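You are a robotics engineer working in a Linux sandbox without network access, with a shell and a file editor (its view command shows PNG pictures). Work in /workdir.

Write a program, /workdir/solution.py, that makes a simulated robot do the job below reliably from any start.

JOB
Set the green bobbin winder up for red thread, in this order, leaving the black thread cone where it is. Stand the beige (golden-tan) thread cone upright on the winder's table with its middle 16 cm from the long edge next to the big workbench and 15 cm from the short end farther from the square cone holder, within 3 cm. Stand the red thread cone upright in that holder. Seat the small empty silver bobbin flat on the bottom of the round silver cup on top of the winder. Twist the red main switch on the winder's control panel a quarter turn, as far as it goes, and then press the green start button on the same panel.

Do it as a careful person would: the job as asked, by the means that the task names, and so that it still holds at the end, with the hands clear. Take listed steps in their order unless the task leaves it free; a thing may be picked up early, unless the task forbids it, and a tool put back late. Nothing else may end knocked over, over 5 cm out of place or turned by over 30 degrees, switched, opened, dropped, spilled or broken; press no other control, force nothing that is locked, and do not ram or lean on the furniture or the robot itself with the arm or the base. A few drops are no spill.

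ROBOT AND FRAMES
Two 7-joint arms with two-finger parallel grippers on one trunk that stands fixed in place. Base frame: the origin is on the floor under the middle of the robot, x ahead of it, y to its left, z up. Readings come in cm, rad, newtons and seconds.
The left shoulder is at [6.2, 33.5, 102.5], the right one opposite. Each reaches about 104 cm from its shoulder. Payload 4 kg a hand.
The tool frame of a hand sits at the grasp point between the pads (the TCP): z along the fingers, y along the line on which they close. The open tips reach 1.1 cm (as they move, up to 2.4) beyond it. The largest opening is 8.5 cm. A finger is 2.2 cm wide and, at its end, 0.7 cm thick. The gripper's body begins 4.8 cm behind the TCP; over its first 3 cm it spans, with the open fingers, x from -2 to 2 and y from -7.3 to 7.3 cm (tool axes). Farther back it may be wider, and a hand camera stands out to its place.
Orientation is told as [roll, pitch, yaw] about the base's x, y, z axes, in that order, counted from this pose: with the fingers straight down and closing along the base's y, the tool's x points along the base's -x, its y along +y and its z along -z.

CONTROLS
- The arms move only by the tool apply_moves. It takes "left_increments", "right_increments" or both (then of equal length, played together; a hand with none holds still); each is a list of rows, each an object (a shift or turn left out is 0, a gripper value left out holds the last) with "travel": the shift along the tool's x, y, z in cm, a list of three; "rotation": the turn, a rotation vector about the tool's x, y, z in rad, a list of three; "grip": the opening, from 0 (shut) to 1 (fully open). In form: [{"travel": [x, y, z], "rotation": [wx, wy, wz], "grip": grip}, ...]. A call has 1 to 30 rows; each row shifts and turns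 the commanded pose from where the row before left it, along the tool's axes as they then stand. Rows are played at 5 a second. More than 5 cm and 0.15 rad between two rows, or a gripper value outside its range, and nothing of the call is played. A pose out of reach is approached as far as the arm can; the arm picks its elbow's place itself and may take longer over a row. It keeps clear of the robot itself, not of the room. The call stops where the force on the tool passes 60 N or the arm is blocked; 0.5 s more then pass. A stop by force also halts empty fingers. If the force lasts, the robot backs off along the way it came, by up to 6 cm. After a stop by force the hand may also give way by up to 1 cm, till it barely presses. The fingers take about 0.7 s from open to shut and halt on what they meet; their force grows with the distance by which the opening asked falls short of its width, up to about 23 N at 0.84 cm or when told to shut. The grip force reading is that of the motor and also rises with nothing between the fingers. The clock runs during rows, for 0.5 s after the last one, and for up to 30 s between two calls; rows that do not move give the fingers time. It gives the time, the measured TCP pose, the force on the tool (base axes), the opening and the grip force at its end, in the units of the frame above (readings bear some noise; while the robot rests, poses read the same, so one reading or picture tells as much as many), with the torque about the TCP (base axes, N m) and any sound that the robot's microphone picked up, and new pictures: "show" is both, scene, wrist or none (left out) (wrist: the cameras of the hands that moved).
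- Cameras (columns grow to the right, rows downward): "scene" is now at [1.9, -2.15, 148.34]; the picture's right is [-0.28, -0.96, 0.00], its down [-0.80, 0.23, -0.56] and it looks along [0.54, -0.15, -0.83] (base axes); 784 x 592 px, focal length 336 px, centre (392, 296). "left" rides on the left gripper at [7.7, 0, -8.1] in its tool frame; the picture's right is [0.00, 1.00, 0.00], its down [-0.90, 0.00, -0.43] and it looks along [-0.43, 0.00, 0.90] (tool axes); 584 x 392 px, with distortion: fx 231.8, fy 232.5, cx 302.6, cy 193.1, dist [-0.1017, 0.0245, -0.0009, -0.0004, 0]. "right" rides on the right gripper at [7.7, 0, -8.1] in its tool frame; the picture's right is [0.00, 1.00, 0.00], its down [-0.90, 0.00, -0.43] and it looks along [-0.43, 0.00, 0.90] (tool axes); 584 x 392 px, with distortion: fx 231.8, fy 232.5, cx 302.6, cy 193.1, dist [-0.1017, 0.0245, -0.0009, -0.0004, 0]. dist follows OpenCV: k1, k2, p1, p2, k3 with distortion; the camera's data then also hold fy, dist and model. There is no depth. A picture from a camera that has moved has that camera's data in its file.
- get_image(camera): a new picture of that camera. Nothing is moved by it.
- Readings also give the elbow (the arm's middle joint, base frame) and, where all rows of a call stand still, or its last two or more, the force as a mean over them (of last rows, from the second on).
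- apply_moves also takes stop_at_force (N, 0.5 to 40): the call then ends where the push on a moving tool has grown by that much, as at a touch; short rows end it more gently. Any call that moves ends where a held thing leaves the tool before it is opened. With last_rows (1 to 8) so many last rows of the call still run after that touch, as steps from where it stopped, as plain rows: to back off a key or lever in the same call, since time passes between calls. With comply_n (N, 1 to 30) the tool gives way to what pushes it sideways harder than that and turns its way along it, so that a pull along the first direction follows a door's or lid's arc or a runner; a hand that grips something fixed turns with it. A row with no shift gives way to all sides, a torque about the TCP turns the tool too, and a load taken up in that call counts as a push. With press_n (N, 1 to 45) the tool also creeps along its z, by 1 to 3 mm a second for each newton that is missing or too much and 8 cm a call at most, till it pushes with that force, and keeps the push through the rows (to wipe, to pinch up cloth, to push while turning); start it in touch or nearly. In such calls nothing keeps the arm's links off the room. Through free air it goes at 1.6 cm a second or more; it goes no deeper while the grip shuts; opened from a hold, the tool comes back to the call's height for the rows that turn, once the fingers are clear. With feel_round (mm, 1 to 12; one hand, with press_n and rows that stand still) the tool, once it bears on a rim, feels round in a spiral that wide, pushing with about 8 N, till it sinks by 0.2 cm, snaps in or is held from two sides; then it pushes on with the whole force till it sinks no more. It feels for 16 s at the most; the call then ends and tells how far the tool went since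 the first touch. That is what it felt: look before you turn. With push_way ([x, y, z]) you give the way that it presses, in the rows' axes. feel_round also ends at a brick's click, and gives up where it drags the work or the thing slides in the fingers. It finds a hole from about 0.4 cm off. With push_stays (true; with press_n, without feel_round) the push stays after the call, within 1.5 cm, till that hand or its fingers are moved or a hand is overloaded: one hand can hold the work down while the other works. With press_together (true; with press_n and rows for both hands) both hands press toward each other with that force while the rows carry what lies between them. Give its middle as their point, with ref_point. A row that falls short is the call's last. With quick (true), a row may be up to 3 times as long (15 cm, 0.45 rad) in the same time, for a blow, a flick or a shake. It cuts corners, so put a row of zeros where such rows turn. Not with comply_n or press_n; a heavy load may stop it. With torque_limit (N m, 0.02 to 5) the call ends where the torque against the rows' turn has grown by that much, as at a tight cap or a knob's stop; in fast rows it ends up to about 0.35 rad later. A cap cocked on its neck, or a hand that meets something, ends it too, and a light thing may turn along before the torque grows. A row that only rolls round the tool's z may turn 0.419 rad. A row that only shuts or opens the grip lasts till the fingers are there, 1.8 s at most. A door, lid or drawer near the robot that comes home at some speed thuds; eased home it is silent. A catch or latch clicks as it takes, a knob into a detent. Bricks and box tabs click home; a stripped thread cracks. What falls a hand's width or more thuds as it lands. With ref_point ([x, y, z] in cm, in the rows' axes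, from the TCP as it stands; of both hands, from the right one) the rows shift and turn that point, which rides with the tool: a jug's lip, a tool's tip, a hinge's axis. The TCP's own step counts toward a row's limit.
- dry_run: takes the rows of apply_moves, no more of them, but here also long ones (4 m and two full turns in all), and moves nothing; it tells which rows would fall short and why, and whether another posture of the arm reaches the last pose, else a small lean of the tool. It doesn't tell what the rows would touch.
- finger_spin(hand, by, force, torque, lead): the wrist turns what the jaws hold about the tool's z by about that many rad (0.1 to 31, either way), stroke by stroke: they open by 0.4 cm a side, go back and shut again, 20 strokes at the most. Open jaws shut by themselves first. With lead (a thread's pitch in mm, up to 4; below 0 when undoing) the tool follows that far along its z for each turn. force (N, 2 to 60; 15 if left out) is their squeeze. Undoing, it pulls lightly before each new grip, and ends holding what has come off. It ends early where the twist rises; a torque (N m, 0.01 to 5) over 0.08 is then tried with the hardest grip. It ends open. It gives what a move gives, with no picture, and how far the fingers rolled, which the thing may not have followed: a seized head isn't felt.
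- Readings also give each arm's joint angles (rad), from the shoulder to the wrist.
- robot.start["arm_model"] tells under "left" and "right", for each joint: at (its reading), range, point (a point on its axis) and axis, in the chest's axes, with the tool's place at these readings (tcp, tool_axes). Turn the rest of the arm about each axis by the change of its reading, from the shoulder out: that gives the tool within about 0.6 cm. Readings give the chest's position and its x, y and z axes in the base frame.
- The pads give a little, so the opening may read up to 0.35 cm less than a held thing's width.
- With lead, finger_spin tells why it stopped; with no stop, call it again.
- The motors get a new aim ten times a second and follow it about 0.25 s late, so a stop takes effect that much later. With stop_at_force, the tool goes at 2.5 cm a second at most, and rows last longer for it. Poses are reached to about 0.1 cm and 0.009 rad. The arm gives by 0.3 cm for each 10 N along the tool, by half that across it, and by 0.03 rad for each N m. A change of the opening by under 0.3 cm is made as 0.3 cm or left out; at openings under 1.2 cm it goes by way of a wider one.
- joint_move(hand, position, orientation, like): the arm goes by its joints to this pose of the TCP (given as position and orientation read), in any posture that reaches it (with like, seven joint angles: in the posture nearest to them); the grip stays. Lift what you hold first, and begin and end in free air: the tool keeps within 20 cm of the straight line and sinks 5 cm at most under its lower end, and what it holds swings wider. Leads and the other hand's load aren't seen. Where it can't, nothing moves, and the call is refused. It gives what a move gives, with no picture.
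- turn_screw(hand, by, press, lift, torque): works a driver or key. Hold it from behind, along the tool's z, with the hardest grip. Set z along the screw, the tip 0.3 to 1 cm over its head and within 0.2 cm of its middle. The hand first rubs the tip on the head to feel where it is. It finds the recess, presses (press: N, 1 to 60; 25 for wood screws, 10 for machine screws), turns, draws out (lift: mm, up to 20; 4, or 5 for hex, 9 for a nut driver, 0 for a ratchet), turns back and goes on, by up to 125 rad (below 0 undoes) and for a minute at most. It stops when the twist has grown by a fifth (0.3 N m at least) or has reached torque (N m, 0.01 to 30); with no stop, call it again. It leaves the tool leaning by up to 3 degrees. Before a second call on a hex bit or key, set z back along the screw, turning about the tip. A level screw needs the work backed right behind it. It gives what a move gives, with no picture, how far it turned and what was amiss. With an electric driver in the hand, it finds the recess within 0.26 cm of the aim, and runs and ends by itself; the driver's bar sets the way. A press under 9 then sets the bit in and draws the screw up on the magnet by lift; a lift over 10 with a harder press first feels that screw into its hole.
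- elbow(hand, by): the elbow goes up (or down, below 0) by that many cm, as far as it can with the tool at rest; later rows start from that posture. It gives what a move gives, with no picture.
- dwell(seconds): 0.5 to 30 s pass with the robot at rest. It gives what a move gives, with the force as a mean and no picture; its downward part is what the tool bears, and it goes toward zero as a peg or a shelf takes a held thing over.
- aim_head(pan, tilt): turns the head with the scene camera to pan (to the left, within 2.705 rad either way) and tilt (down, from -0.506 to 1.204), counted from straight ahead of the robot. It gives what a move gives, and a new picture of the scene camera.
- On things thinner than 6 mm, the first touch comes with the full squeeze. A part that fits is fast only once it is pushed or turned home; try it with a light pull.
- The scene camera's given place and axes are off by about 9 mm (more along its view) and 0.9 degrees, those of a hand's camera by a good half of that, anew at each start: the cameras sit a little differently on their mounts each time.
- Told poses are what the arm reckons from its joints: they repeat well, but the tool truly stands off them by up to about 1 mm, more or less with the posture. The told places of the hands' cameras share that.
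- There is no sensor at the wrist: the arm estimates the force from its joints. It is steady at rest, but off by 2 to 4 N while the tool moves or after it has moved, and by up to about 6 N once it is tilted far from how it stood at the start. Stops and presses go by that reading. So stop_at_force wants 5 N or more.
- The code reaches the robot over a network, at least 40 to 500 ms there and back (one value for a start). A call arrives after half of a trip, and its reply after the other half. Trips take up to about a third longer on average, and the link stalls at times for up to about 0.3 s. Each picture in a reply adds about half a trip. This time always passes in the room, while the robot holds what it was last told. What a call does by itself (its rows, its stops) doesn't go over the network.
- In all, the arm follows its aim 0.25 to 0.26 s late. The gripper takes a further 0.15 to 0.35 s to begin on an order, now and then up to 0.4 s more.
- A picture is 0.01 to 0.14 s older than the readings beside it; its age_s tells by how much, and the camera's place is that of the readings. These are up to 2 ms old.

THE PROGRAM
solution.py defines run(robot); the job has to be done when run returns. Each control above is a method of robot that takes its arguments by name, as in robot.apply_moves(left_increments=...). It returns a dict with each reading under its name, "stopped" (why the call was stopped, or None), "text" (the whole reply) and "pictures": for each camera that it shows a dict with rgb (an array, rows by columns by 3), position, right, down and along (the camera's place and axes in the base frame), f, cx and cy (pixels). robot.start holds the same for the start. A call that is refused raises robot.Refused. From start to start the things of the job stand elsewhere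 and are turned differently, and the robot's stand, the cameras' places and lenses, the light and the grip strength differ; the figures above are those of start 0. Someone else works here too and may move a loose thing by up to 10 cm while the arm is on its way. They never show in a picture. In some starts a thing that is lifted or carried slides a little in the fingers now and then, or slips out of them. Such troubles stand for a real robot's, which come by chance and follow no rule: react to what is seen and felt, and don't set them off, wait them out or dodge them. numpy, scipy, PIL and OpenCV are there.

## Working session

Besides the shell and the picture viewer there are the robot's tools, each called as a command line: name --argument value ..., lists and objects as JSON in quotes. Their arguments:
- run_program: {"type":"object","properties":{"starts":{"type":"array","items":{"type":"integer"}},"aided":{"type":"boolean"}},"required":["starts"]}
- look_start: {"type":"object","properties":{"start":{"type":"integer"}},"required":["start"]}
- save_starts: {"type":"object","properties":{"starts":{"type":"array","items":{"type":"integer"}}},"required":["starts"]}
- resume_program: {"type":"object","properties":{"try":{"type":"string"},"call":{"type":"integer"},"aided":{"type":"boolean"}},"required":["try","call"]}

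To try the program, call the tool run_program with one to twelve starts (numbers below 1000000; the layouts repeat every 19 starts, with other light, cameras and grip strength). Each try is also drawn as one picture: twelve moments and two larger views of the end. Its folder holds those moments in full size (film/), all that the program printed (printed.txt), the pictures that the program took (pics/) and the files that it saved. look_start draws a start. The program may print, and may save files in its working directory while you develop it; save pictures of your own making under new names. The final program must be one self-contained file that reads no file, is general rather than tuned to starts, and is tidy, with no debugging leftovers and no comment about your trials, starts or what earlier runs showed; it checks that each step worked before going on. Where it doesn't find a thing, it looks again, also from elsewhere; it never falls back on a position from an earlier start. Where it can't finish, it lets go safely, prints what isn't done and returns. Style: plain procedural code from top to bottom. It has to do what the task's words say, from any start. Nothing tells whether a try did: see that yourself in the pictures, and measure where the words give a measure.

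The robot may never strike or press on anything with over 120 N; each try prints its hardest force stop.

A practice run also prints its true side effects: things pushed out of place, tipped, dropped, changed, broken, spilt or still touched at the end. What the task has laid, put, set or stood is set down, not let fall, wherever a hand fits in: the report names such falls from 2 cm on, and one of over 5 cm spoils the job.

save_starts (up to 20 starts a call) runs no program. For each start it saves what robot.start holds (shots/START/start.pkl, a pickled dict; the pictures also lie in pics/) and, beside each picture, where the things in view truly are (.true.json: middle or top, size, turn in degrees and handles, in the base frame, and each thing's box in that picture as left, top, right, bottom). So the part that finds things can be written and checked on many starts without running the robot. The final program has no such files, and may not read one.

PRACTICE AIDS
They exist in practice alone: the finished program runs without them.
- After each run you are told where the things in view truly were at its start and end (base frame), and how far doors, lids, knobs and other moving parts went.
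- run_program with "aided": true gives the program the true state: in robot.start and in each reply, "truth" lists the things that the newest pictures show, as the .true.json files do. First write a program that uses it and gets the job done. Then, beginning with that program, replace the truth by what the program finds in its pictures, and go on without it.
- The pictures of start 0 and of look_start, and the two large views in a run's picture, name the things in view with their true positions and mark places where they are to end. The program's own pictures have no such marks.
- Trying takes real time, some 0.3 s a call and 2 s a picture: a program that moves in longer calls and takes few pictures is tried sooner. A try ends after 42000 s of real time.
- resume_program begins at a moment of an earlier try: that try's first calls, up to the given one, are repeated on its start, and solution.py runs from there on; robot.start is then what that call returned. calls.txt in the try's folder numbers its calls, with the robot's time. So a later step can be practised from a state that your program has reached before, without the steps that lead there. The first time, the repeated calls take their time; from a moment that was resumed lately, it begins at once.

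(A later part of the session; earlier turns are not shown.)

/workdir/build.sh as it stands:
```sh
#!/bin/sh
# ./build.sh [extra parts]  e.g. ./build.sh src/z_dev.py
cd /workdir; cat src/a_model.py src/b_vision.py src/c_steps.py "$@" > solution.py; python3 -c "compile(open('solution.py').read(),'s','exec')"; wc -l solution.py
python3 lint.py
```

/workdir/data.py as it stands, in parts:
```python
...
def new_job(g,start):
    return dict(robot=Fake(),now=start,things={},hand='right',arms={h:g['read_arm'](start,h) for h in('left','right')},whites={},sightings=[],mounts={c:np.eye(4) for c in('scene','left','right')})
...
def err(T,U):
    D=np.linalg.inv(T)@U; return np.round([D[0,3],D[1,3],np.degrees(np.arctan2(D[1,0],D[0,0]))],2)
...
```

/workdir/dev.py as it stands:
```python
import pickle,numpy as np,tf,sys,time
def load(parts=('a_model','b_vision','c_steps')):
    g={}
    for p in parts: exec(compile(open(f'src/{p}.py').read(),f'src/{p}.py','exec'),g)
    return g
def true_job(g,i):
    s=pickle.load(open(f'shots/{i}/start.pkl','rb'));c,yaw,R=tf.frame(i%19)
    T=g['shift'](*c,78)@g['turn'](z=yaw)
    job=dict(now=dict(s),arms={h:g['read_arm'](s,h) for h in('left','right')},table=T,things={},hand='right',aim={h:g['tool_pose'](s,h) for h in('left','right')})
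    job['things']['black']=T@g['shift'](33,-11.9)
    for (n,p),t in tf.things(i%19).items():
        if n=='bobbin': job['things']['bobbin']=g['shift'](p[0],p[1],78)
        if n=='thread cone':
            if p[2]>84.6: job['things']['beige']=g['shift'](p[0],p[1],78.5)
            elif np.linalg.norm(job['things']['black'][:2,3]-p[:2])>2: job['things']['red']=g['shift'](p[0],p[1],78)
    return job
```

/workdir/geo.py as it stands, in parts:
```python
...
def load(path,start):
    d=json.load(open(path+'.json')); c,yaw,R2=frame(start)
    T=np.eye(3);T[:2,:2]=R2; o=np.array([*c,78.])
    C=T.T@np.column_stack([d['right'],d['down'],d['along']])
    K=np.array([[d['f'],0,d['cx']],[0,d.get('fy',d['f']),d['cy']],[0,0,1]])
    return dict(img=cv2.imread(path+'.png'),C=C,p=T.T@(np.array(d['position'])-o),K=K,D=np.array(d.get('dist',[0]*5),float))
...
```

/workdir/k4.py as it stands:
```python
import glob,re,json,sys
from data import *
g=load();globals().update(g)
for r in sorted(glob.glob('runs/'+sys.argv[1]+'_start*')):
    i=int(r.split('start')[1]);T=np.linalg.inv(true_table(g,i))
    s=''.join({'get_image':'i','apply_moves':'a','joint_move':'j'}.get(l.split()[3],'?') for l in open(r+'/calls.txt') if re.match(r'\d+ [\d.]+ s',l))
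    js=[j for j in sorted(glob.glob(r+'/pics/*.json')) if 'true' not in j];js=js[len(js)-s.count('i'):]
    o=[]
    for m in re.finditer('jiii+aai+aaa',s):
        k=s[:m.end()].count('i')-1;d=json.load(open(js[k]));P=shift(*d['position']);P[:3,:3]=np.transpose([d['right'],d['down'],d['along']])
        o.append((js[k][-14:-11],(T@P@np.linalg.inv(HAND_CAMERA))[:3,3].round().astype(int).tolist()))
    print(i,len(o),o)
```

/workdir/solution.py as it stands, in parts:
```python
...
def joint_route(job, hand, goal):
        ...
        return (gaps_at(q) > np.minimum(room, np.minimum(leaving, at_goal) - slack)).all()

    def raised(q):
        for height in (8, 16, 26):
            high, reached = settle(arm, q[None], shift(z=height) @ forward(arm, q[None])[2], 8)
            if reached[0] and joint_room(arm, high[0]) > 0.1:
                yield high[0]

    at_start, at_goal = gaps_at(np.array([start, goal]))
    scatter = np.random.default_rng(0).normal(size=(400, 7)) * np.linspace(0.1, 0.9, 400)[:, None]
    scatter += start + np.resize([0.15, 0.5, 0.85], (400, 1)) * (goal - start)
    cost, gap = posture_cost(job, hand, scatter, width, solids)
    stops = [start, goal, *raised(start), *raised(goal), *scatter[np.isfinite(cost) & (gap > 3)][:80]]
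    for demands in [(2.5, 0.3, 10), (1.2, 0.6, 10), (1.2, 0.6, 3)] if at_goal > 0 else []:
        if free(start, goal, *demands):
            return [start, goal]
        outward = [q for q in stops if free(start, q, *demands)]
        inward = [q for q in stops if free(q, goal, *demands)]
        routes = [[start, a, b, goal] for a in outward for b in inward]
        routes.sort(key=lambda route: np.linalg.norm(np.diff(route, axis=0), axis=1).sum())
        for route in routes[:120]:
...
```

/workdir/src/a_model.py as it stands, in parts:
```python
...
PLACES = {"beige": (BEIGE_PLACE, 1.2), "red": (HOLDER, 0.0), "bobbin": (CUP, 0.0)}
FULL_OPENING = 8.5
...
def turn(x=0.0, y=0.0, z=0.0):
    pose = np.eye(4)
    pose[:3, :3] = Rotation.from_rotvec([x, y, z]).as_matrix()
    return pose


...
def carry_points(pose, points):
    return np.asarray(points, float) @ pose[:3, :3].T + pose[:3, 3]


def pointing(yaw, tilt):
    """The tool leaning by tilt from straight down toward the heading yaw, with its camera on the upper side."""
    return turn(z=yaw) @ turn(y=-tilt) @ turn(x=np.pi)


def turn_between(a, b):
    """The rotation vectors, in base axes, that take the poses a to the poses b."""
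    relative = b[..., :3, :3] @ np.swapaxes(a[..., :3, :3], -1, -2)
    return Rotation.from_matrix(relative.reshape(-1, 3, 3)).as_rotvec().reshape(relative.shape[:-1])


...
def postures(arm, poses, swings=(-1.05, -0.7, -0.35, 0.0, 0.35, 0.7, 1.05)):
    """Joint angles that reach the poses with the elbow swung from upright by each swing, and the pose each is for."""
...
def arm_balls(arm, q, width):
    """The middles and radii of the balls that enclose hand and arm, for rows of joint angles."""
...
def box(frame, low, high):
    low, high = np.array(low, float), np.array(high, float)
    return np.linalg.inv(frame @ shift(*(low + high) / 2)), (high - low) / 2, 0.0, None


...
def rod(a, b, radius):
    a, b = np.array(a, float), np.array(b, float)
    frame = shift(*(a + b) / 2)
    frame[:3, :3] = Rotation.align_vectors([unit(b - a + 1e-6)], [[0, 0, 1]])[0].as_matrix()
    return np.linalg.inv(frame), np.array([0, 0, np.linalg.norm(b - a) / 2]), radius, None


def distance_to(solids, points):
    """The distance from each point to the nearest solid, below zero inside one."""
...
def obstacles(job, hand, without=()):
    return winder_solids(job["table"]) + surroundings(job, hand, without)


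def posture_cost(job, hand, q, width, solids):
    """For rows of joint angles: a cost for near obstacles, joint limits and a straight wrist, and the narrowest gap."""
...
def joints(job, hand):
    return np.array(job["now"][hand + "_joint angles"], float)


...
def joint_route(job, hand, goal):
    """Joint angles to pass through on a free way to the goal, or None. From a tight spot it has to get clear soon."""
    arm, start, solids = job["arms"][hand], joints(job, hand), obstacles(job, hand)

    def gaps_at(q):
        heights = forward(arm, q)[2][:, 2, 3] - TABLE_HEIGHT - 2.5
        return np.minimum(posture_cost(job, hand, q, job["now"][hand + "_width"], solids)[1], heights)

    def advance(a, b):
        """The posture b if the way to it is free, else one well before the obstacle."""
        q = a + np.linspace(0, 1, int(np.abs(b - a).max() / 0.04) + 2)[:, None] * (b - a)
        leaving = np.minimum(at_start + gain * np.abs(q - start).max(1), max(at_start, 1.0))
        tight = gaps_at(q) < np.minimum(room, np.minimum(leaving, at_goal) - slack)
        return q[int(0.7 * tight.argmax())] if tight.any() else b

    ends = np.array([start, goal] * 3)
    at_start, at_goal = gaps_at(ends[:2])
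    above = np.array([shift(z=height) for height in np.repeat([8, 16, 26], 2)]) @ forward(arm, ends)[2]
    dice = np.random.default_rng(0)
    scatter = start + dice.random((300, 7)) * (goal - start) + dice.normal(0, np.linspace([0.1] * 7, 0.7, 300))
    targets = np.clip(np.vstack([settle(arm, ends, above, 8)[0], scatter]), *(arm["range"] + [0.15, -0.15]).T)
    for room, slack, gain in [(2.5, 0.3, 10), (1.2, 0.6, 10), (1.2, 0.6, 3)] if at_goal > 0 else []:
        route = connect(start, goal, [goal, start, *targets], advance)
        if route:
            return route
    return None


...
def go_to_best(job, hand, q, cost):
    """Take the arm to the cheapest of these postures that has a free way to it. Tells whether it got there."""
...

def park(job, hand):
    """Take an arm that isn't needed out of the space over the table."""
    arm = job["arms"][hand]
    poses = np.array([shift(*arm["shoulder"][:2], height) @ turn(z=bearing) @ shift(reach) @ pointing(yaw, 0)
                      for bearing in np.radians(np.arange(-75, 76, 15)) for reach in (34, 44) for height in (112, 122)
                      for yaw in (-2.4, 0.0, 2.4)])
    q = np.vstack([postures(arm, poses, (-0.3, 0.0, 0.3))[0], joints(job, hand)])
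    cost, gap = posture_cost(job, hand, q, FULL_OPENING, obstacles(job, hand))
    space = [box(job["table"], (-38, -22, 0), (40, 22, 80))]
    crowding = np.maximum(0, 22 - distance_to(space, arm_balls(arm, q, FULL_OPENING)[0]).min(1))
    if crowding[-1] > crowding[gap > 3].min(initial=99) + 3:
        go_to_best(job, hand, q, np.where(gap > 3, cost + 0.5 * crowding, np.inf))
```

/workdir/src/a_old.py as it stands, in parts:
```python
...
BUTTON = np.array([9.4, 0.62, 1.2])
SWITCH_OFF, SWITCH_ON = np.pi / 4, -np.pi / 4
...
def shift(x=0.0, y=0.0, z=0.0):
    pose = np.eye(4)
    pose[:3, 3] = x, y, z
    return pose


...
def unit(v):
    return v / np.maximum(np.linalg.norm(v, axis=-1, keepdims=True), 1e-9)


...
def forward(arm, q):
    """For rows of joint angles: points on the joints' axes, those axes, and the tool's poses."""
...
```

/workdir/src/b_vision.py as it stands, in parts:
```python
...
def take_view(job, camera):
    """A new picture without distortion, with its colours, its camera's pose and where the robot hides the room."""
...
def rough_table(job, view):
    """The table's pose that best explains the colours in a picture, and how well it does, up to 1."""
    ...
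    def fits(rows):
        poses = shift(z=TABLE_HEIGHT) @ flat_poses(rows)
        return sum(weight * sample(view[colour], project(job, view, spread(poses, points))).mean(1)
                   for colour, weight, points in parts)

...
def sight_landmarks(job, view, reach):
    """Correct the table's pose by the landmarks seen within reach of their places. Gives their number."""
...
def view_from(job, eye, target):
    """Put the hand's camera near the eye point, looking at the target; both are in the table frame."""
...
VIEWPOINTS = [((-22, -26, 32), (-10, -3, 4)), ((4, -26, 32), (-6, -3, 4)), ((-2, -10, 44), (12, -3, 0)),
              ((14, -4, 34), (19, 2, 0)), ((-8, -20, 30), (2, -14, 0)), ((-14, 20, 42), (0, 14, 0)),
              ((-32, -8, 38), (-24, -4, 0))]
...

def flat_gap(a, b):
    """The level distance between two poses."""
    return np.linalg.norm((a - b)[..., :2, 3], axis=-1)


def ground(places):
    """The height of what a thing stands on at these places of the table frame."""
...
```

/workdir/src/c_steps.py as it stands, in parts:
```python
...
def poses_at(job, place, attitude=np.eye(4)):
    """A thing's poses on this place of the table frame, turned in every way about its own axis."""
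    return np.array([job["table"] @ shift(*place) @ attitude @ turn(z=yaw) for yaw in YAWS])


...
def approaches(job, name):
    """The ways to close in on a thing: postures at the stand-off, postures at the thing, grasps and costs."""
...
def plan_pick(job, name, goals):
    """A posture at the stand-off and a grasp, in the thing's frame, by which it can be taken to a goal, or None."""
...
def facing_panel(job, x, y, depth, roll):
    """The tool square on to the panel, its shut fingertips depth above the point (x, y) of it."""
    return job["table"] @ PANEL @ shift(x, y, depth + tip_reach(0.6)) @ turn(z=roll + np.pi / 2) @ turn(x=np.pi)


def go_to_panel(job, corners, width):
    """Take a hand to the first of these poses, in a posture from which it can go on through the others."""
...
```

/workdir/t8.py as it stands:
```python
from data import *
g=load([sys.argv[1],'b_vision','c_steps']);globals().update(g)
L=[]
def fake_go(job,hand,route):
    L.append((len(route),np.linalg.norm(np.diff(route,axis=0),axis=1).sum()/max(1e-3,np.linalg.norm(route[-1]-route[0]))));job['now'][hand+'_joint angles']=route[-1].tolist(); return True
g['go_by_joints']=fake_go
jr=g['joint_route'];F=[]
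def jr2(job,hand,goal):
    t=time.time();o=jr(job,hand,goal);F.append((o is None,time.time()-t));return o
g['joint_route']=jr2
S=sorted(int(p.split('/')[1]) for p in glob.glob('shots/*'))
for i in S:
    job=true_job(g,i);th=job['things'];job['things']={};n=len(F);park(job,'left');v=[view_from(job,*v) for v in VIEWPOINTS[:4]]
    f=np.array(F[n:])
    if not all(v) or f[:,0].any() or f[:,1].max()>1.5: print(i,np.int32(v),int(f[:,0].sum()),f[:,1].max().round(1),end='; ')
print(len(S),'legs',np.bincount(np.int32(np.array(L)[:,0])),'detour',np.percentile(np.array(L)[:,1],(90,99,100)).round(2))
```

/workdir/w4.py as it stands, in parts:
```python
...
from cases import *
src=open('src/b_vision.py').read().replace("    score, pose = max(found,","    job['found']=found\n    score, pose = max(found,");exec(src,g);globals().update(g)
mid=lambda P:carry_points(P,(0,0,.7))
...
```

save_starts --starts '[3000,3001,3002,3003,3004,3005,3006,3007,3008,3009,3010,3011,3012,3013,3014,3015,3016,3017,3018,3020]'

```text
shots/3000: start.pkl, pics/000_scene.true.json, pics/000_right.true.json, pics/000_left.true.json
shots/3001: start.pkl, pics/000_scene.true.json, pics/000_right.true.json, pics/000_left.true.json
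shots/3002: start.pkl, pics/000_scene.true.json, pics/000_right.true.json, pics/000_left.true.json
shots/3003: start.pkl, pics/000_scene.true.json, pics/000_right.true.json, pics/000_left.true.json
shots/3004: start.pkl, pics/000_scene.true.json, pics/000_right.true.json, pics/000_left.true.json
shots/3005: start.pkl, pics/000_scene.true.json, pics/000_right.true.json, pics/000_left.true.json
shots/3006: start.pkl, pics/000_scene.true.json, pics/000_right.true.json, pics/000_left.true.json
shots/3007: start.pkl, pics/000_scene.true.json, pics/000_right.true.json, pics/000_left.true.json
shots/3008: start.pkl, pics/000_scene.true.json, pics/000_right.true.json, pics/000_left.true.json
shots/3009: start.pkl, pics/000_scene.true.json, pics/000_right.true.json, pics/000_left.true.json
shots/3010: start.pkl, pics/000_scene.true.json, pics/000_right.true.json, pics/000_left.true.json
shots/3011: start.pkl, pics/000_scene.true.json, pics/000_right.true.json, pics/000_left.true.json
shots/3012: start.pkl, pics/000_scene.true.json, pics/000_right.true.json, pics/000_left.true.json
shots/3013: start.pkl, pics/000_scene.true.json, pics/000_right.true.json, pics/000_left.true.json
shots/3014: start.pkl, pics/000_scene.true.json, pics/000_right.true.json, pics/000_left.true.json
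shots/3015: start.pkl, pics/000_scene.true.json, pics/000_right.true.json, pics/000_left.true.json
shots/3016: start.pkl, pics/000_scene.true.json, pics/000_right.true.json, pics/000_left.true.json
shots/3017: start.pkl, pics/000_scene.true.json, pics/000_right.true.json, pics/000_left.true.json
shots/3018: start.pkl, pics/000_scene.true.json, pics/000_right.true.json, pics/000_left.true.json
shots/3020: start.pkl, pics/000_scene.true.json, pics/000_right.true.json, pics/000_left.true.json
```

save_starts --starts '[3021,3022,3023,3024,3025,3026,3027,3028,3029,3030,3031,3032,3033,3034,3035,3036,3037,3039,3047,3058]'

```text
shots/3021: start.pkl, pics/000_scene.true.json, pics/000_right.true.json, pics/000_left.true.json
shots/3022: start.pkl, pics/000_scene.true.json, pics/000_right.true.json, pics/000_left.true.json
shots/3023: start.pkl, pics/000_scene.true.json, pics/000_right.true.json, pics/000_left.true.json
shots/3024: start.pkl, pics/000_scene.true.json, pics/000_right.true.json, pics/000_left.true.json
shots/3025: start.pkl, pics/000_scene.true.json, pics/000_right.true.json, pics/000_left.true.json
shots/3026: start.pkl, pics/000_scene.true.json, pics/000_right.true.json, pics/000_left.true.json
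shots/3027: start.pkl, pics/000_scene.true.json, pics/000_right.true.json, pics/000_left.true.json
shots/3028: start.pkl, pics/000_scene.true.json, pics/000_right.true.json, pics/000_left.true.json
shots/3029: start.pkl, pics/000_scene.true.json, pics/000_right.true.json, pics/000_left.true.json
shots/3030: start.pkl, pics/000_scene.true.json, pics/000_right.true.json, pics/000_left.true.json
shots/3031: start.pkl, pics/000_scene.true.json, pics/000_right.true.json, pics/000_left.true.json
shots/3032: start.pkl, pics/000_scene.true.json, pics/000_right.true.json, pics/000_left.true.json
shots/3033: start.pkl, pics/000_scene.true.json, pics/000_right.true.json, pics/000_left.true.json
shots/3034: start.pkl, pics/000_scene.true.json, pics/000_right.true.json, pics/000_left.true.json
shots/3035: start.pkl, pics/000_scene.true.json, pics/000_right.true.json, pics/000_left.true.json
shots/3036: start.pkl, pics/000_scene.true.json, pics/000_right.true.json, pics/000_left.true.json
shots/3037: start.pkl, pics/000_scene.true.json, pics/000_right.true.json, pics/000_left.true.json
shots/3039: start.pkl, pics/000_scene.true.json, pics/000_right.true.json, pics/000_left.true.json
shots/3047: start.pkl, pics/000_scene.true.json, pics/000_right.true.json, pics/000_left.true.json
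shots/3058: start.pkl, pics/000_scene.true.json, pics/000_right.true.json, pics/000_left.true.json
```

```bash
cd /workdir && export OMP_NUM_THREADS=1; python3 t8.py a_old > o1 & cd /workdir; OMP_NUM_THREADS=1 python3 t8.py a_model; wait; echo old; cat o1
```

```text
3009 [0 1 1 1] 0 0.0; 3028 [0 1 1 1] 0 0.0; 60 legs [  0   0 215  56  23] detour [1.36 2.32 2.61]
old
227 [0 0 0 0] 24 0.9; 3009 [0 1 1 1] 0 0.2; 3028 [0 1 1 1] 0 0.0; 60 legs [  0   0 213   0  77] detour [1.1  1.19 1.27]
```

```bash
cd /workdir && python3 - <<'EOF'
s=open('src/a_model.py').read()
a=s.index('    ends = np.array([start, goal] * 3)');b=s.index('    for room, slack, gain in')
s=s[:a]+'''    at_start, at_goal = gaps_at(np.array([start, goal]))
    dice = np.random.default_rng(0)
    scatter = start + dice.random((400, 7)) * (goal - start) + dice.normal(0, np.linspace([0.15] * 7, 0.7, 400))
    targets = np.clip(scatter, *(arm["range"] + [0.15, -0.15]).T)
'''+s[b:]
open('src/a_model.py','w').write(s)
EOF
cat > t9.py <<'EOF'
from data import *
g=load([sys.argv[1],'b_vision','c_steps']);globals().update(g)
rng=np.random.default_rng(1);R=[]
for i in range(3000,3019):
    job=true_job(g,i);g['go_by_joints']=lambda job,hand,route:job['now'].update({hand+'_joint angles':route[-1].tolist()}) or True
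    park(job,'left');Q=[]
    for n in PLACES:
        q,at,gr,c=approaches(job,n);k=np.argsort(c)[:min(60,np.isfinite(c).sum())];Q.append(q[k])
    job['now']['right_width']=3.7
    for rep in range(6):
        a,b=(Q[k][rng.integers(len(Q[k]))] for k in rng.integers(3,size=2));job['now']['right_joint angles']=a.tolist();t=time.time();r=joint_route(job,'right',b)
        R.append((r is None,time.time()-t,0 if r is None else len(r),1 if r is None else np.linalg.norm(np.diff(r,axis=0),axis=1).sum()/max(1e-3,np.linalg.norm(b-a))))
R=np.array(R);print(sys.argv[1],'fail',R[:,0].sum(),'of',len(R),'time',np.percentile(R[:,1],(90,100)).round(2),'legs',np.bincount(np.int32(R[:,2])),'detour',np.percentile(R[:,3],(90,99,100)).round(2))
EOF
export OMP_NUM_THREADS=1; (python3 t9.py a_old; python3 t9.py a_model) > o1 2>&1 & cd /workdir; OMP_NUM_THREADS=1 python3 t8.py a_model; wait; cat o1
```

```text
3009 [0 1 1 1] 0 0.0; 3028 [0 1 1 1] 0 0.0; 60 legs [  0   0 215  72   6   0   1] detour [1.29 1.75 2.  ]
a_old fail 0.0 of 114 time [0.28 0.8 ] legs [ 0  0 50  0 64] detour [1.05 1.12 1.19]
a_model fail 0.0 of 114 time [0.08 1.78] legs [ 0  0 50 51 11  2] detour [1.29 1.52 1.6 ]
```

```bash
cd /workdir && rm src/a_old.py; cat > t10.py <<'EOF'
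from data import *
g=load();globals().update(g)
def fake_go(job,hand,route):
    job['now'][hand+'_joint angles']=route[-1].tolist(); job['aim'][hand]=forward(job['arms'][hand],route[-1][None])[2][0]; return True
g['go_by_joints']=fake_go;g['set_opening']=lambda job,w:job['now'].update({job['hand']+'_width':w})
notes=[]
def ch(job): notes.append('SWAP');park(job,job['hand']);job['hand']='left' if job['hand']=='right' else 'right'
g['change_hands']=ch
S=sorted(int(p.split('/')[1]) for p in glob.glob('shots/*'))[19+int(sys.argv[1])::2];fits=[];E=[]
for i in S:
    job=true_job(g,i);T=job['table'];notes.clear()
    j=new_job(g,job['now']);j['robot'].reply=job['now'];v=take_view(j,'scene');fit,j['table']=rough_table(j,v);sight_landmarks(j,v,2.0);e=err(T,j['table']);fits.append(fit);E.append(abs(e))
    if fit<.73 or abs(e).max()>4: notes.append(f'fit {fit:.2f} {e}')
    th=job['things'];job['things']={};job['table']=j['table'];park(job,'left')
    if not view_from(job,*VIEWPOINTS[0]): notes.append('v0')
    job['table']=T;[view_from(job,*v) for v in VIEWPOINTS[1:4]];job['things']=th
    for name,(place,lee) in PLACES.items():
        away=min([place-(np.linalg.inv(T)@P)[:3,3] for n,P in job['things'].items() if n!=name],key=np.linalg.norm)*[1,1,0];spot=place+unit(away)*np.clip(13-np.linalg.norm(away),0,lee)
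        for k in range(2):
            p=plan_pick(job,name,poses_at(job,spot))
            if p: fake_go(job,job['hand'],[p[0]]);break
            notes.append(name);ch(job)
        job['things'][name]=T@shift(*spot)
    view_from(job,*VIEWPOINTS[2])
    if not go_to_panel(job,[facing_panel(job,0,0,*c) for c in [(10, SWITCH_OFF), (1.7, SWITCH_OFF), (1.7, SWITCH_ON - 0.5), (10, SWITCH_ON)]],3.6): notes.append('switch')
    if not go_to_panel(job,[facing_panel(job,*BUTTON[:2],BUTTON[2]+h,0) for h in(8,-.5)],0): notes.append('button')
    if notes: print(i,i%19,notes,flush=True)
print(len(S),'fit',np.min(fits).round(2),np.max(E,0))
EOF
export OMP_NUM_THREADS=1; python3 t10.py 0 > o1 2>&1 & cd /workdir; OMP_NUM_THREADS=1 python3 t10.py 1; wait; cat o1
```

```text
20 fit 0.75 [3.01 2.78 1.08]
3009 7 ['v0', 'SWAP', 'SWAP', 'SWAP', 'button']
3028 7 ['v0', 'SWAP']
21 fit 0.74 [2.25 2.26 1.63]
```

```bash
cd /workdir && cat > k2.py <<'EOF'
from data import *
g=load();globals().update(g)
np.set_printoptions(precision=1,suppress=True,linewidth=150)
def fake_go(job,hand,route):
    print('go',hand[0],len(route),forward(job['arms'][hand],route[-1][None])[2][0,:3,3],end=' ');job['now'][hand+'_joint angles']=route[-1].tolist(); return True
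g['go_by_joints']=fake_go
gb=g['go_to_best']
for i in (7,3009,3028,3047):
    job=true_job(g,i);job['things']={};h='left';print('\n',i,job['now']['left_position'],end=': ');arm=job['arms'][h]
    m,r=arm_balls(arm,joints(job,h)[None],8.5)
    for k,s in enumerate(obstacles(job,h)):
        d=distance_to([s],m)[0]-r
        if d.min()<3: print('solid',k,'ball',d.argmin(),d.min().round(1),end='; ')
    poses = np.array([shift(*arm["shoulder"][:2], height) @ turn(z=bearing) @ shift(reach) @ pointing(yaw, 0)
                      for bearing in np.radians(np.arange(-75, 76, 15)) for reach in (34, 44) for height in (112, 122)
                      for yaw in (-2.4, 0.0, 2.4)])
    q = np.vstack([postures(arm, poses, (-0.3, 0.0, 0.3))[0], joints(job, h)])
    cost, gap = posture_cost(job, h, q, FULL_OPENING, obstacles(job, h))
    space = [box(job["table"], (-38, -22, 0), (40, 22, 80))]
    cr = np.maximum(0, 22 - distance_to(space, arm_balls(arm, q, FULL_OPENING)[0]).min(1))
    P=forward(arm,q)[2][:,:3,3];print('uv',carry_points(np.linalg.inv(job['table']),P[-1]),'crowd',cr[-1],'free',(gap>3).sum(),sorted({(*P[k,:2].round().astype(int).tolist(),int(cr[k])) for k in np.flatnonzero(gap>3)},key=lambda x:x[2])[:8])
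    park(job,h)
EOF
python3 k2.py
```

```text
 7 [51.9, 45.13, 104.73]: solid 23 ball 35 -4.3; uv [-53.5 -60.8  26.7] crowd 0.0 free 0 []

 3009 [54.35, -0.04, 109.39]: uv [-21.1 -29.2  31.3] crowd 18.634365 free 1 [(54, 0, 18)]

 3028 [54.3, -2.23, 106.99]: uv [-19.5 -27.8  29. ] crowd 20.02417 free 1 [(54, -2, 20)]

 3047 [65.1, 48.47, 104.71]: solid 23 ball 33 -4.9; solid 26 ball 18 -0.4; uv [-64.7 -53.1  26.7] crowd 0.0 free 0 []
```

View /workdir/shots/3009/pics/000_scene.png

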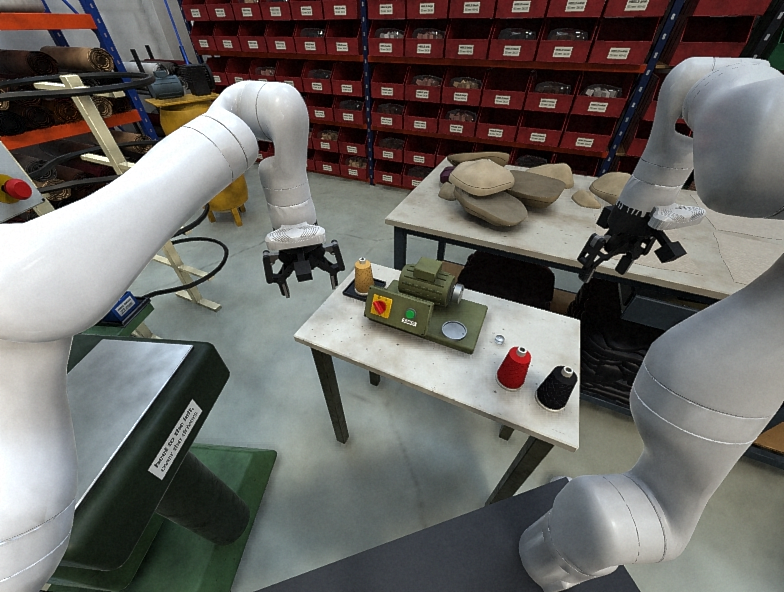

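```bash
cd /workdir && sed -i 's/for reach in (34, 44) for height in (112, 122)/for reach in (34, 44, 54) for height in (104, 112, 122)/; s/(-0.3, 0.0, 0.3))\[0\]/(-1.05,-.7,-.35,0,.35,.7,1.05))[0]/; s/(\*P\[k,:2\].round()/(*P[k].round()/' k2.py && cat >> k2.py <<'EOF'
    m,r=arm_balls(arm,q,8.5);D=np.array([distance_to([s],m)-r for s in obstacles(job,h)]);import collections
    print(collections.Counter([tuple(map(int,np.unravel_index(D[:,k].argmin(),D[:,k].shape))) for k in range(len(q))]).most_common(5),carry_points(np.linalg.inv(job['table']),arm['shoulder']))
EOF
python3 k2.py | cut -c1-420
```

```text
 7 [51.9, 45.13, 104.73]: solid 23 ball 35 -4.3; uv [-53.5 -60.8  26.7] crowd 0.0 free 275 [(20, -19, 104, 7), (20, 85, 104, 0), (60, 33, 104, 0), (44, -5, 104, 18), (48, 22, 104, 0), (48, 22, 104, 3), (33, -14, 104, 10), (53, 6, 104, 12)]
[((24, 32), 459), ((24, 36), 402), ((23, 36), 292), ((23, 32), 188), ((10, 32), 157)] [-14.1 -87.3  24.5]

 3009 [54.35, -0.04, 109.39]: uv [-21.1 -29.2  31.3] crowd 18.634365 free 270 [(49, 22, 104, 3), (20, -19, 104, 7), (20, 85, 104, 0), (60, 33, 104, 0), (44, -5, 104, 18), (33, -14, 104, 10), (53, 6, 104, 12), (58, 19, 104, 11)]
[((24, 32), 462), ((24, 36), 405), ((23, 36), 292), ((23, 32), 190), ((10, 32), 156)] [-14.1 -87.3  24.5]

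 3028 [54.3, -2.23, 106.99]: uv [-19.5 -27.8  29. ] crowd 20.02417 free 280 [(49, 22, 104, 3), (20, -19, 104, 7), (20, 85, 104, 0), (60, 33, 104, 0), (44, -5, 104, 18), (33, -14, 104, 10), (53, 6, 104, 12), (58, 19, 104, 11)]
[((24, 32), 461), ((24, 36), 409), ((23, 36), 292), ((23, 32), 199), ((10, 32), 158)] [-14.1 -87.3  24.5]

 3047 [65.1, 48.47, 104.71]: solid 23 ball 33 -4.9; solid 26 ball 18 -0.4; uv [-64.7 -53.1  26.7] crowd 0.0 free 248 [(49, 22, 104, 3), (20, 85, 104, 0), (60, 33, 104, 0), (44, -5, 104, 18), (33, -14, 104, 10), (53, 6, 104, 12), (58, 19, 104, 11), (28, -5, 104, 3)]
[((24, 32), 461), ((24, 36), 402), ((23, 36), 292), ((23, 32), 190), ((10, 32), 151)] [-14.1 -87.3  24.5]
```

```bash
cd /workdir && cat > k5.py <<'EOF'
from data import *
import collections
g=load();globals().update(g)
def fake_go(job,hand,route):
    job['now'][hand+'_joint angles']=route[-1].tolist(); return True
g['go_by_joints']=fake_go
C=collections.Counter()
for i in sorted(int(p.split('/')[1]) for p in glob.glob('shots/*')):
    job=true_job(g,i);job['things']={};q0=joints(job,'left');park(job,'left');q=joints(job,'left')[None];arm=job['arms']['left']
    d=distance_to([box(job["table"], (-38, -22, 0), (40, 22, 80))], arm_balls(arm, q, FULL_OPENING)[0]).min()
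    P=tuple(forward(arm,q)[2][0,:3,3].round(-1).astype(int).tolist());C[P if (q!=q0).any() else 'stay']+=1
    if i%19==7 or d<17: print(i,forward(arm,q)[2][0,:3,3].round(),round(float(d)),posture_cost(job,'left',q,8.5,obstacles(job,'left'))[1].round(1),end='; ')
print(C)
EOF
python3 k5.py; python3 - <<'EOF'
s=open('src/a_model.py').read()
def rep(a,b):
    global s
    assert s.count(a)==1,(a,s.count(a))
    s=s.replace(a,b)
rep('''for reach in (34, 44) for height in (112, 122)
                      for yaw in (-2.4, 0.0, 2.4)])''','''for yaw in (-2.4, 0.0, 2.4)
                      for reach, height in ((34, 112), (34, 122), (44, 112), (44, 122), (54, 104))])''')
rep('''        go_to_best(job, hand, q, np.where(gap > 3, cost + 0.5 * crowding, np.inf))''','''        cost += 0.5 * crowding + 0.05 * flat_gap(forward(arm, q)[2], job["aim"][hand])
        go_to_best(job, hand, q, np.where(gap > 3, cost, np.inf))''')
v=open('src/b_vision.py').read()
f='''def flat_gap(a, b):
    """The level distance between two poses."""
    return np.linalg.norm((a - b)[..., :2, 3], axis=-1)


'''
assert f in v
open('src/b_vision.py','w').write(v.replace(f,''))
rep('def turn_between(a, b):',f+'def turn_between(a, b):')
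open('src/a_model.py','w').write(s)
EOF
python3 k5.py; export OMP_NUM_THREADS=1; python3 t10.py 0 > o1 2>&1 & cd /workdir; OMP_NUM_THREADS=1 python3 t10.py 1; wait; cat o1
```

```text
7 [ 52.  45. 105.] 37 [-4.3]; 3009 [ 54.  -0. 109.] 3 [5.5]; 3028 [ 54.  -2. 107.] 2 [6.4]; 3047 [ 65.  49. 105.] 35 [-4.9]; Counter({(20, 80, 110): 16, (30, 70, 110): 15, (10, 70, 110): 11, (30, 60, 110): 6, (20, 60, 110): 5, 'stay': 4, (40, 50, 110): 2, (40, 60, 110): 1})
7 [ 52.  45. 105.] 37 [-4.3]; 3009 [ 20. -19. 104.] 19 [3.5]; 3028 [ 20. -19. 104.] 19 [4.7]; 3047 [ 65.  49. 105.] 35 [-4.9]; Counter({(20, 60, 110): 12, (40, 40, 120): 11, (30, 60, 110): 10, (40, 30, 120): 8, (40, 20, 120): 7, (40, 50, 120): 3, (40, 50, 110): 3, 'stay': 2, (40, 20, 110): 2, (20, -20, 100): 2})
20 fit 0.75 [3.01 2.78 1.08]
3009 7 ['v0', 'SWAP']
3028 7 ['v0', 'SWAP']
21 fit 0.74 [2.25 2.26 1.63]
```

```bash
cd /workdir && python3 - <<'EOF'
s=open('src/a_model.py').read()
def rep(a,b):
    global s
    assert s.count(a)==1,(a,s.count(a))
    s=s.replace(a,b)
rep('''        cost += 0.5 * crowding + 0.05 * flat_gap(forward(arm, q)[2], job["aim"][hand])
        go_to_best(job, hand, q, np.where(gap > 3, cost, np.inf))''','''        go_to_best(job, hand, q, np.where(gap > 3, cost + 0.5 * crowding, np.inf))''')
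rep('''(40, 22, 80))]
''','''(40, 22, 80))]
    space += [rod(other["shoulder"], job["table"][:3, 3], 12) for other in job["arms"].values() if other is not arm]
''')
rep("out of the space over the table.","out of the space over the table and out of the other arm's way.")
open('src/a_model.py','w').write(s)
EOF
python3 k5.py; export OMP_NUM_THREADS=1; python3 t10.py 0 > o1 2>&1 & cd /workdir; OMP_NUM_THREADS=1 python3 t10.py 1; wait; cat o1
```

```text
7 [ 52.  45. 105.] 37 [-4.3]; 3009 [ 44.  -5. 104.] 8 [6.4]; 3028 [ 44.  -5. 104.] 8 [6.4]; 3047 [ 65.  49. 105.] 35 [-4.9]; Counter({(20, 80, 110): 16, (30, 70, 110): 15, (10, 70, 110): 11, (30, 60, 110): 6, (20, 60, 110): 5, 'stay': 2, (40, 50, 110): 2, (40, -10, 100): 2, (40, 60, 110): 1})
20 fit 0.75 [3.01 2.78 1.08]
3009 7 ['v0', 'SWAP']
3028 7 ['v0', 'SWAP']
21 fit 0.74 [2.25 2.26 1.63]
```

```bash
cd /workdir && cat > k2.py <<'EOF'
from data import *
g=load();globals().update(g)
np.set_printoptions(precision=1,suppress=True,linewidth=150)
job=true_job(g,3009);job['things']={};h='left';arm=job['arms'][h]
C=[(b,r,z,y) for b in range(-75,76,15) for r in (34,44,54) for z in (104,112) for y in (-2.4,0,2.4)]
poses=np.array([shift(*arm["shoulder"][:2],z)@turn(z=np.radians(b))@shift(r)@pointing(y,0) for b,r,z,y in C])
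space=[box(job["table"],(-38,-22,0),(40,22,80)),rod(job['arms']['right']["shoulder"],job["table"][:3,3],12)]
for sw in (-1.05,-.7,-.35,0,.35,.7,1.05):
    q,w=postures(arm,poses,(sw,));cost,gap=posture_cost(job,h,q,8.5,obstacles(job,h));cr=np.maximum(0,22-distance_to(space,arm_balls(arm,q,8.5)[0]).min(1))
    k=np.flatnonzero((gap>3)&(cr<12));k=k[np.argsort((cost+.5*cr)[k])][:5];print(sw,[(C[w[j]][:3],int(gap[j]),int(cr[j]),joint_route(job,h,q[j]) is not None) for j in k])
EOF
python3 k2.py
```

```text
-1.05 [((75, 34, 104), 3, 0, False), ((75, 34, 104), 3, 0, False), ((75, 34, 104), 3, 0, False), ((75, 34, 104), 3, 0, False), ((75, 34, 104), 3, 0, False)]
-0.7 [((75, 34, 104), 3, 0, False), ((75, 34, 104), 3, 0, False), ((75, 34, 104), 3, 0, False), ((75, 34, 104), 3, 0, False), ((75, 34, 104), 3, 0, False)]
-0.35 [((75, 34, 104), 3, 0, False), ((75, 34, 104), 3, 0, False), ((75, 44, 104), 3, 0, False), ((75, 44, 104), 3, 0, False), ((75, 44, 104), 3, 0, False)]
0 [((75, 54, 104), 3, 0, False), ((-60, 54, 112), 6, 10, True)]
0.35 [((-60, 54, 112), 3, 10, True), ((-60, 54, 112), 3, 10, True)]
0.7 [((-15, 44, 104), 3, 0, True), ((-15, 44, 104), 3, 0, True), ((0, 54, 104), 3, 0, True), ((0, 54, 104), 3, 0, True), ((0, 54, 104), 3, 0, True)]
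1.05 [((-15, 44, 104), 3, 0, True), ((-15, 44, 104), 3, 0, True), ((0, 54, 104), 3, 0, True), ((0, 54, 104), 3, 0, True), ((0, 54, 104), 3, 0, True)]
```

```bash
cd /workdir && python3 - <<'EOF'
s=open('src/a_model.py').read()
a=s.index('def park(')
s=s[:a]+'''def park(job, hand):
    """Take an arm that isn't needed out of the other's way: up and aside, or low ahead where there is no headroom."""
    def hanging(bearings, reaches, heights, swings):
        poses = [shift(*arm["shoulder"][:2], height) @ turn(z=np.radians(bearing)) @ shift(reach) @ pointing(yaw, 0)
                 for bearing, reach, height, yaw in itertools.product(bearings, reaches, heights, (-2.4, 0.0, 2.4))]
        return postures(arm, np.array(poses), swings)[0]

    arm = job["arms"][hand]
    q = np.vstack([hanging(range(-75, 76, 15), (34, 44), (112, 122), (-0.3, 0.0, 0.3)),
                   hanging((-15, 0, 15), (44, 54), (104,), (-1.0, -0.7, 0.7, 1.0)), joints(job, hand)])
    cost, gap = posture_cost(job, hand, q, FULL_OPENING, obstacles(job, hand))
    space = [box(job["table"], (-38, -22, 0), (40, 22, 80))]
    space += [rod(other["shoulder"], job["table"][:3, 3], 12) for other in job["arms"].values() if other is not arm]
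    crowding = np.maximum(0, 22 - distance_to(space, arm_balls(arm, q, FULL_OPENING)[0]).min(1))
    if crowding[-1] > crowding[gap > 3].min(initial=99) + 3:
        go_to_best(job, hand, q, np.where(gap > 3, cost + 0.5 * crowding, np.inf))
'''
open('src/a_model.py','w').write(s)
EOF
python3 k5.py; export OMP_NUM_THREADS=1; python3 t10.py 0 > o1 2>&1 & cd /workdir; OMP_NUM_THREADS=1 python3 t10.py 1; wait; cat o1
```

```text
7 [ 52.  45. 105.] 37 [-4.3]; 3009 [ 60.  33. 104.] 22 [3.9]; 3028 [ 60.  33. 104.] 22 [3.9]; 3047 [ 65.  49. 105.] 35 [-4.9]; Counter({(20, 80, 110): 16, (30, 70, 110): 15, (10, 70, 110): 11, (30, 60, 110): 6, (20, 60, 110): 5, 'stay': 2, (40, 50, 110): 2, (60, 30, 100): 2, (40, 60, 110): 1})
20 fit 0.75 [3.01 2.78 1.08]
21 fit 0.74 [2.25 2.26 1.63]
```

save_starts --starts '[3066,3085,3104,3123,3142,3161,3180,3199,3077,3096,3115,3056,3075,3094]'

```text
shots/3066: start.pkl, pics/000_scene.true.json, pics/000_right.true.json, pics/000_left.true.json
shots/3085: start.pkl, pics/000_scene.true.json, pics/000_right.true.json, pics/000_left.true.json
shots/3104: start.pkl, pics/000_scene.true.json, pics/000_right.true.json, pics/000_left.true.json
shots/3123: start.pkl, pics/000_scene.true.json, pics/000_right.true.json, pics/000_left.true.json
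shots/3142: start.pkl, pics/000_scene.true.json, pics/000_right.true.json, pics/000_left.true.json
shots/3161: start.pkl, pics/000_scene.true.json, pics/000_right.true.json, pics/000_left.true.json
shots/3180: start.pkl, pics/000_scene.true.json, pics/000_right.true.json, pics/000_left.true.json
shots/3199: start.pkl, pics/000_scene.true.json, pics/000_right.true.json, pics/000_left.true.json
shots/3077: start.pkl, pics/000_scene.true.json, pics/000_right.true.json, pics/000_left.true.json
shots/3096: start.pkl, pics/000_scene.true.json, pics/000_right.true.json, pics/000_left.true.json
shots/3115: start.pkl, pics/000_scene.true.json, pics/000_right.true.json, pics/000_left.true.json
shots/3056: start.pkl, pics/000_scene.true.json, pics/000_right.true.json, pics/000_left.true.json
shots/3075: start.pkl, pics/000_scene.true.json, pics/000_right.true.json, pics/000_left.true.json
shots/3094: start.pkl, pics/000_scene.true.json, pics/000_right.true.json, pics/000_left.true.json
```

```bash
cd /workdir && sed -i 's/\[19+int/[59+int/' t10.py; export OMP_NUM_THREADS=1; python3 t10.py 0 > o1 2>&1 & cd /workdir; OMP_NUM_THREADS=1 python3 t10.py 1; wait; cat o1; python3 k5.py | cut -c1-520; ./build.sh src/z_dev.py; awk 'length>120' src/[abc]_[mvs]*.py
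```

```text
7 fit 0.74 [1.4  1.15 0.7 ]
8 fit 0.73 [1.95 2.04 0.79]
7 [ 52.  45. 105.] 37 [-4.3]; 3009 [ 60.  33. 104.] 22 [3.9]; 3028 [ 60.  33. 104.] 22 [3.9]; 3047 [ 65.  49. 105.] 35 [-4.9]; 3066 [ 65.  49. 105.] 35 [-4.9]; 3085 [ 52.  45. 105.] 37 [-4.4]; 3104 [ 60.  33. 104.] 22 [3.9]; 3123 [ 52.  45. 105.] 37 [-4.3]; 3142 [ 60.  33. 104.] 22 [3.9]; 3161 [ 60.  33. 104.] 22 [3.9]; 3180 [ 65.  48. 105.] 35 [-4.8]; 3199 [ 60.  33. 104.] 22 [3.9]; Counter({(20, 80, 110): 17, (30, 70, 110): 17, (10, 70, 110): 11, (30, 60, 110): 7, (20, 60, 110): 7, 'stay': 6, (60, 30, 100): 6, (4
1554 solution.py
unused []
```

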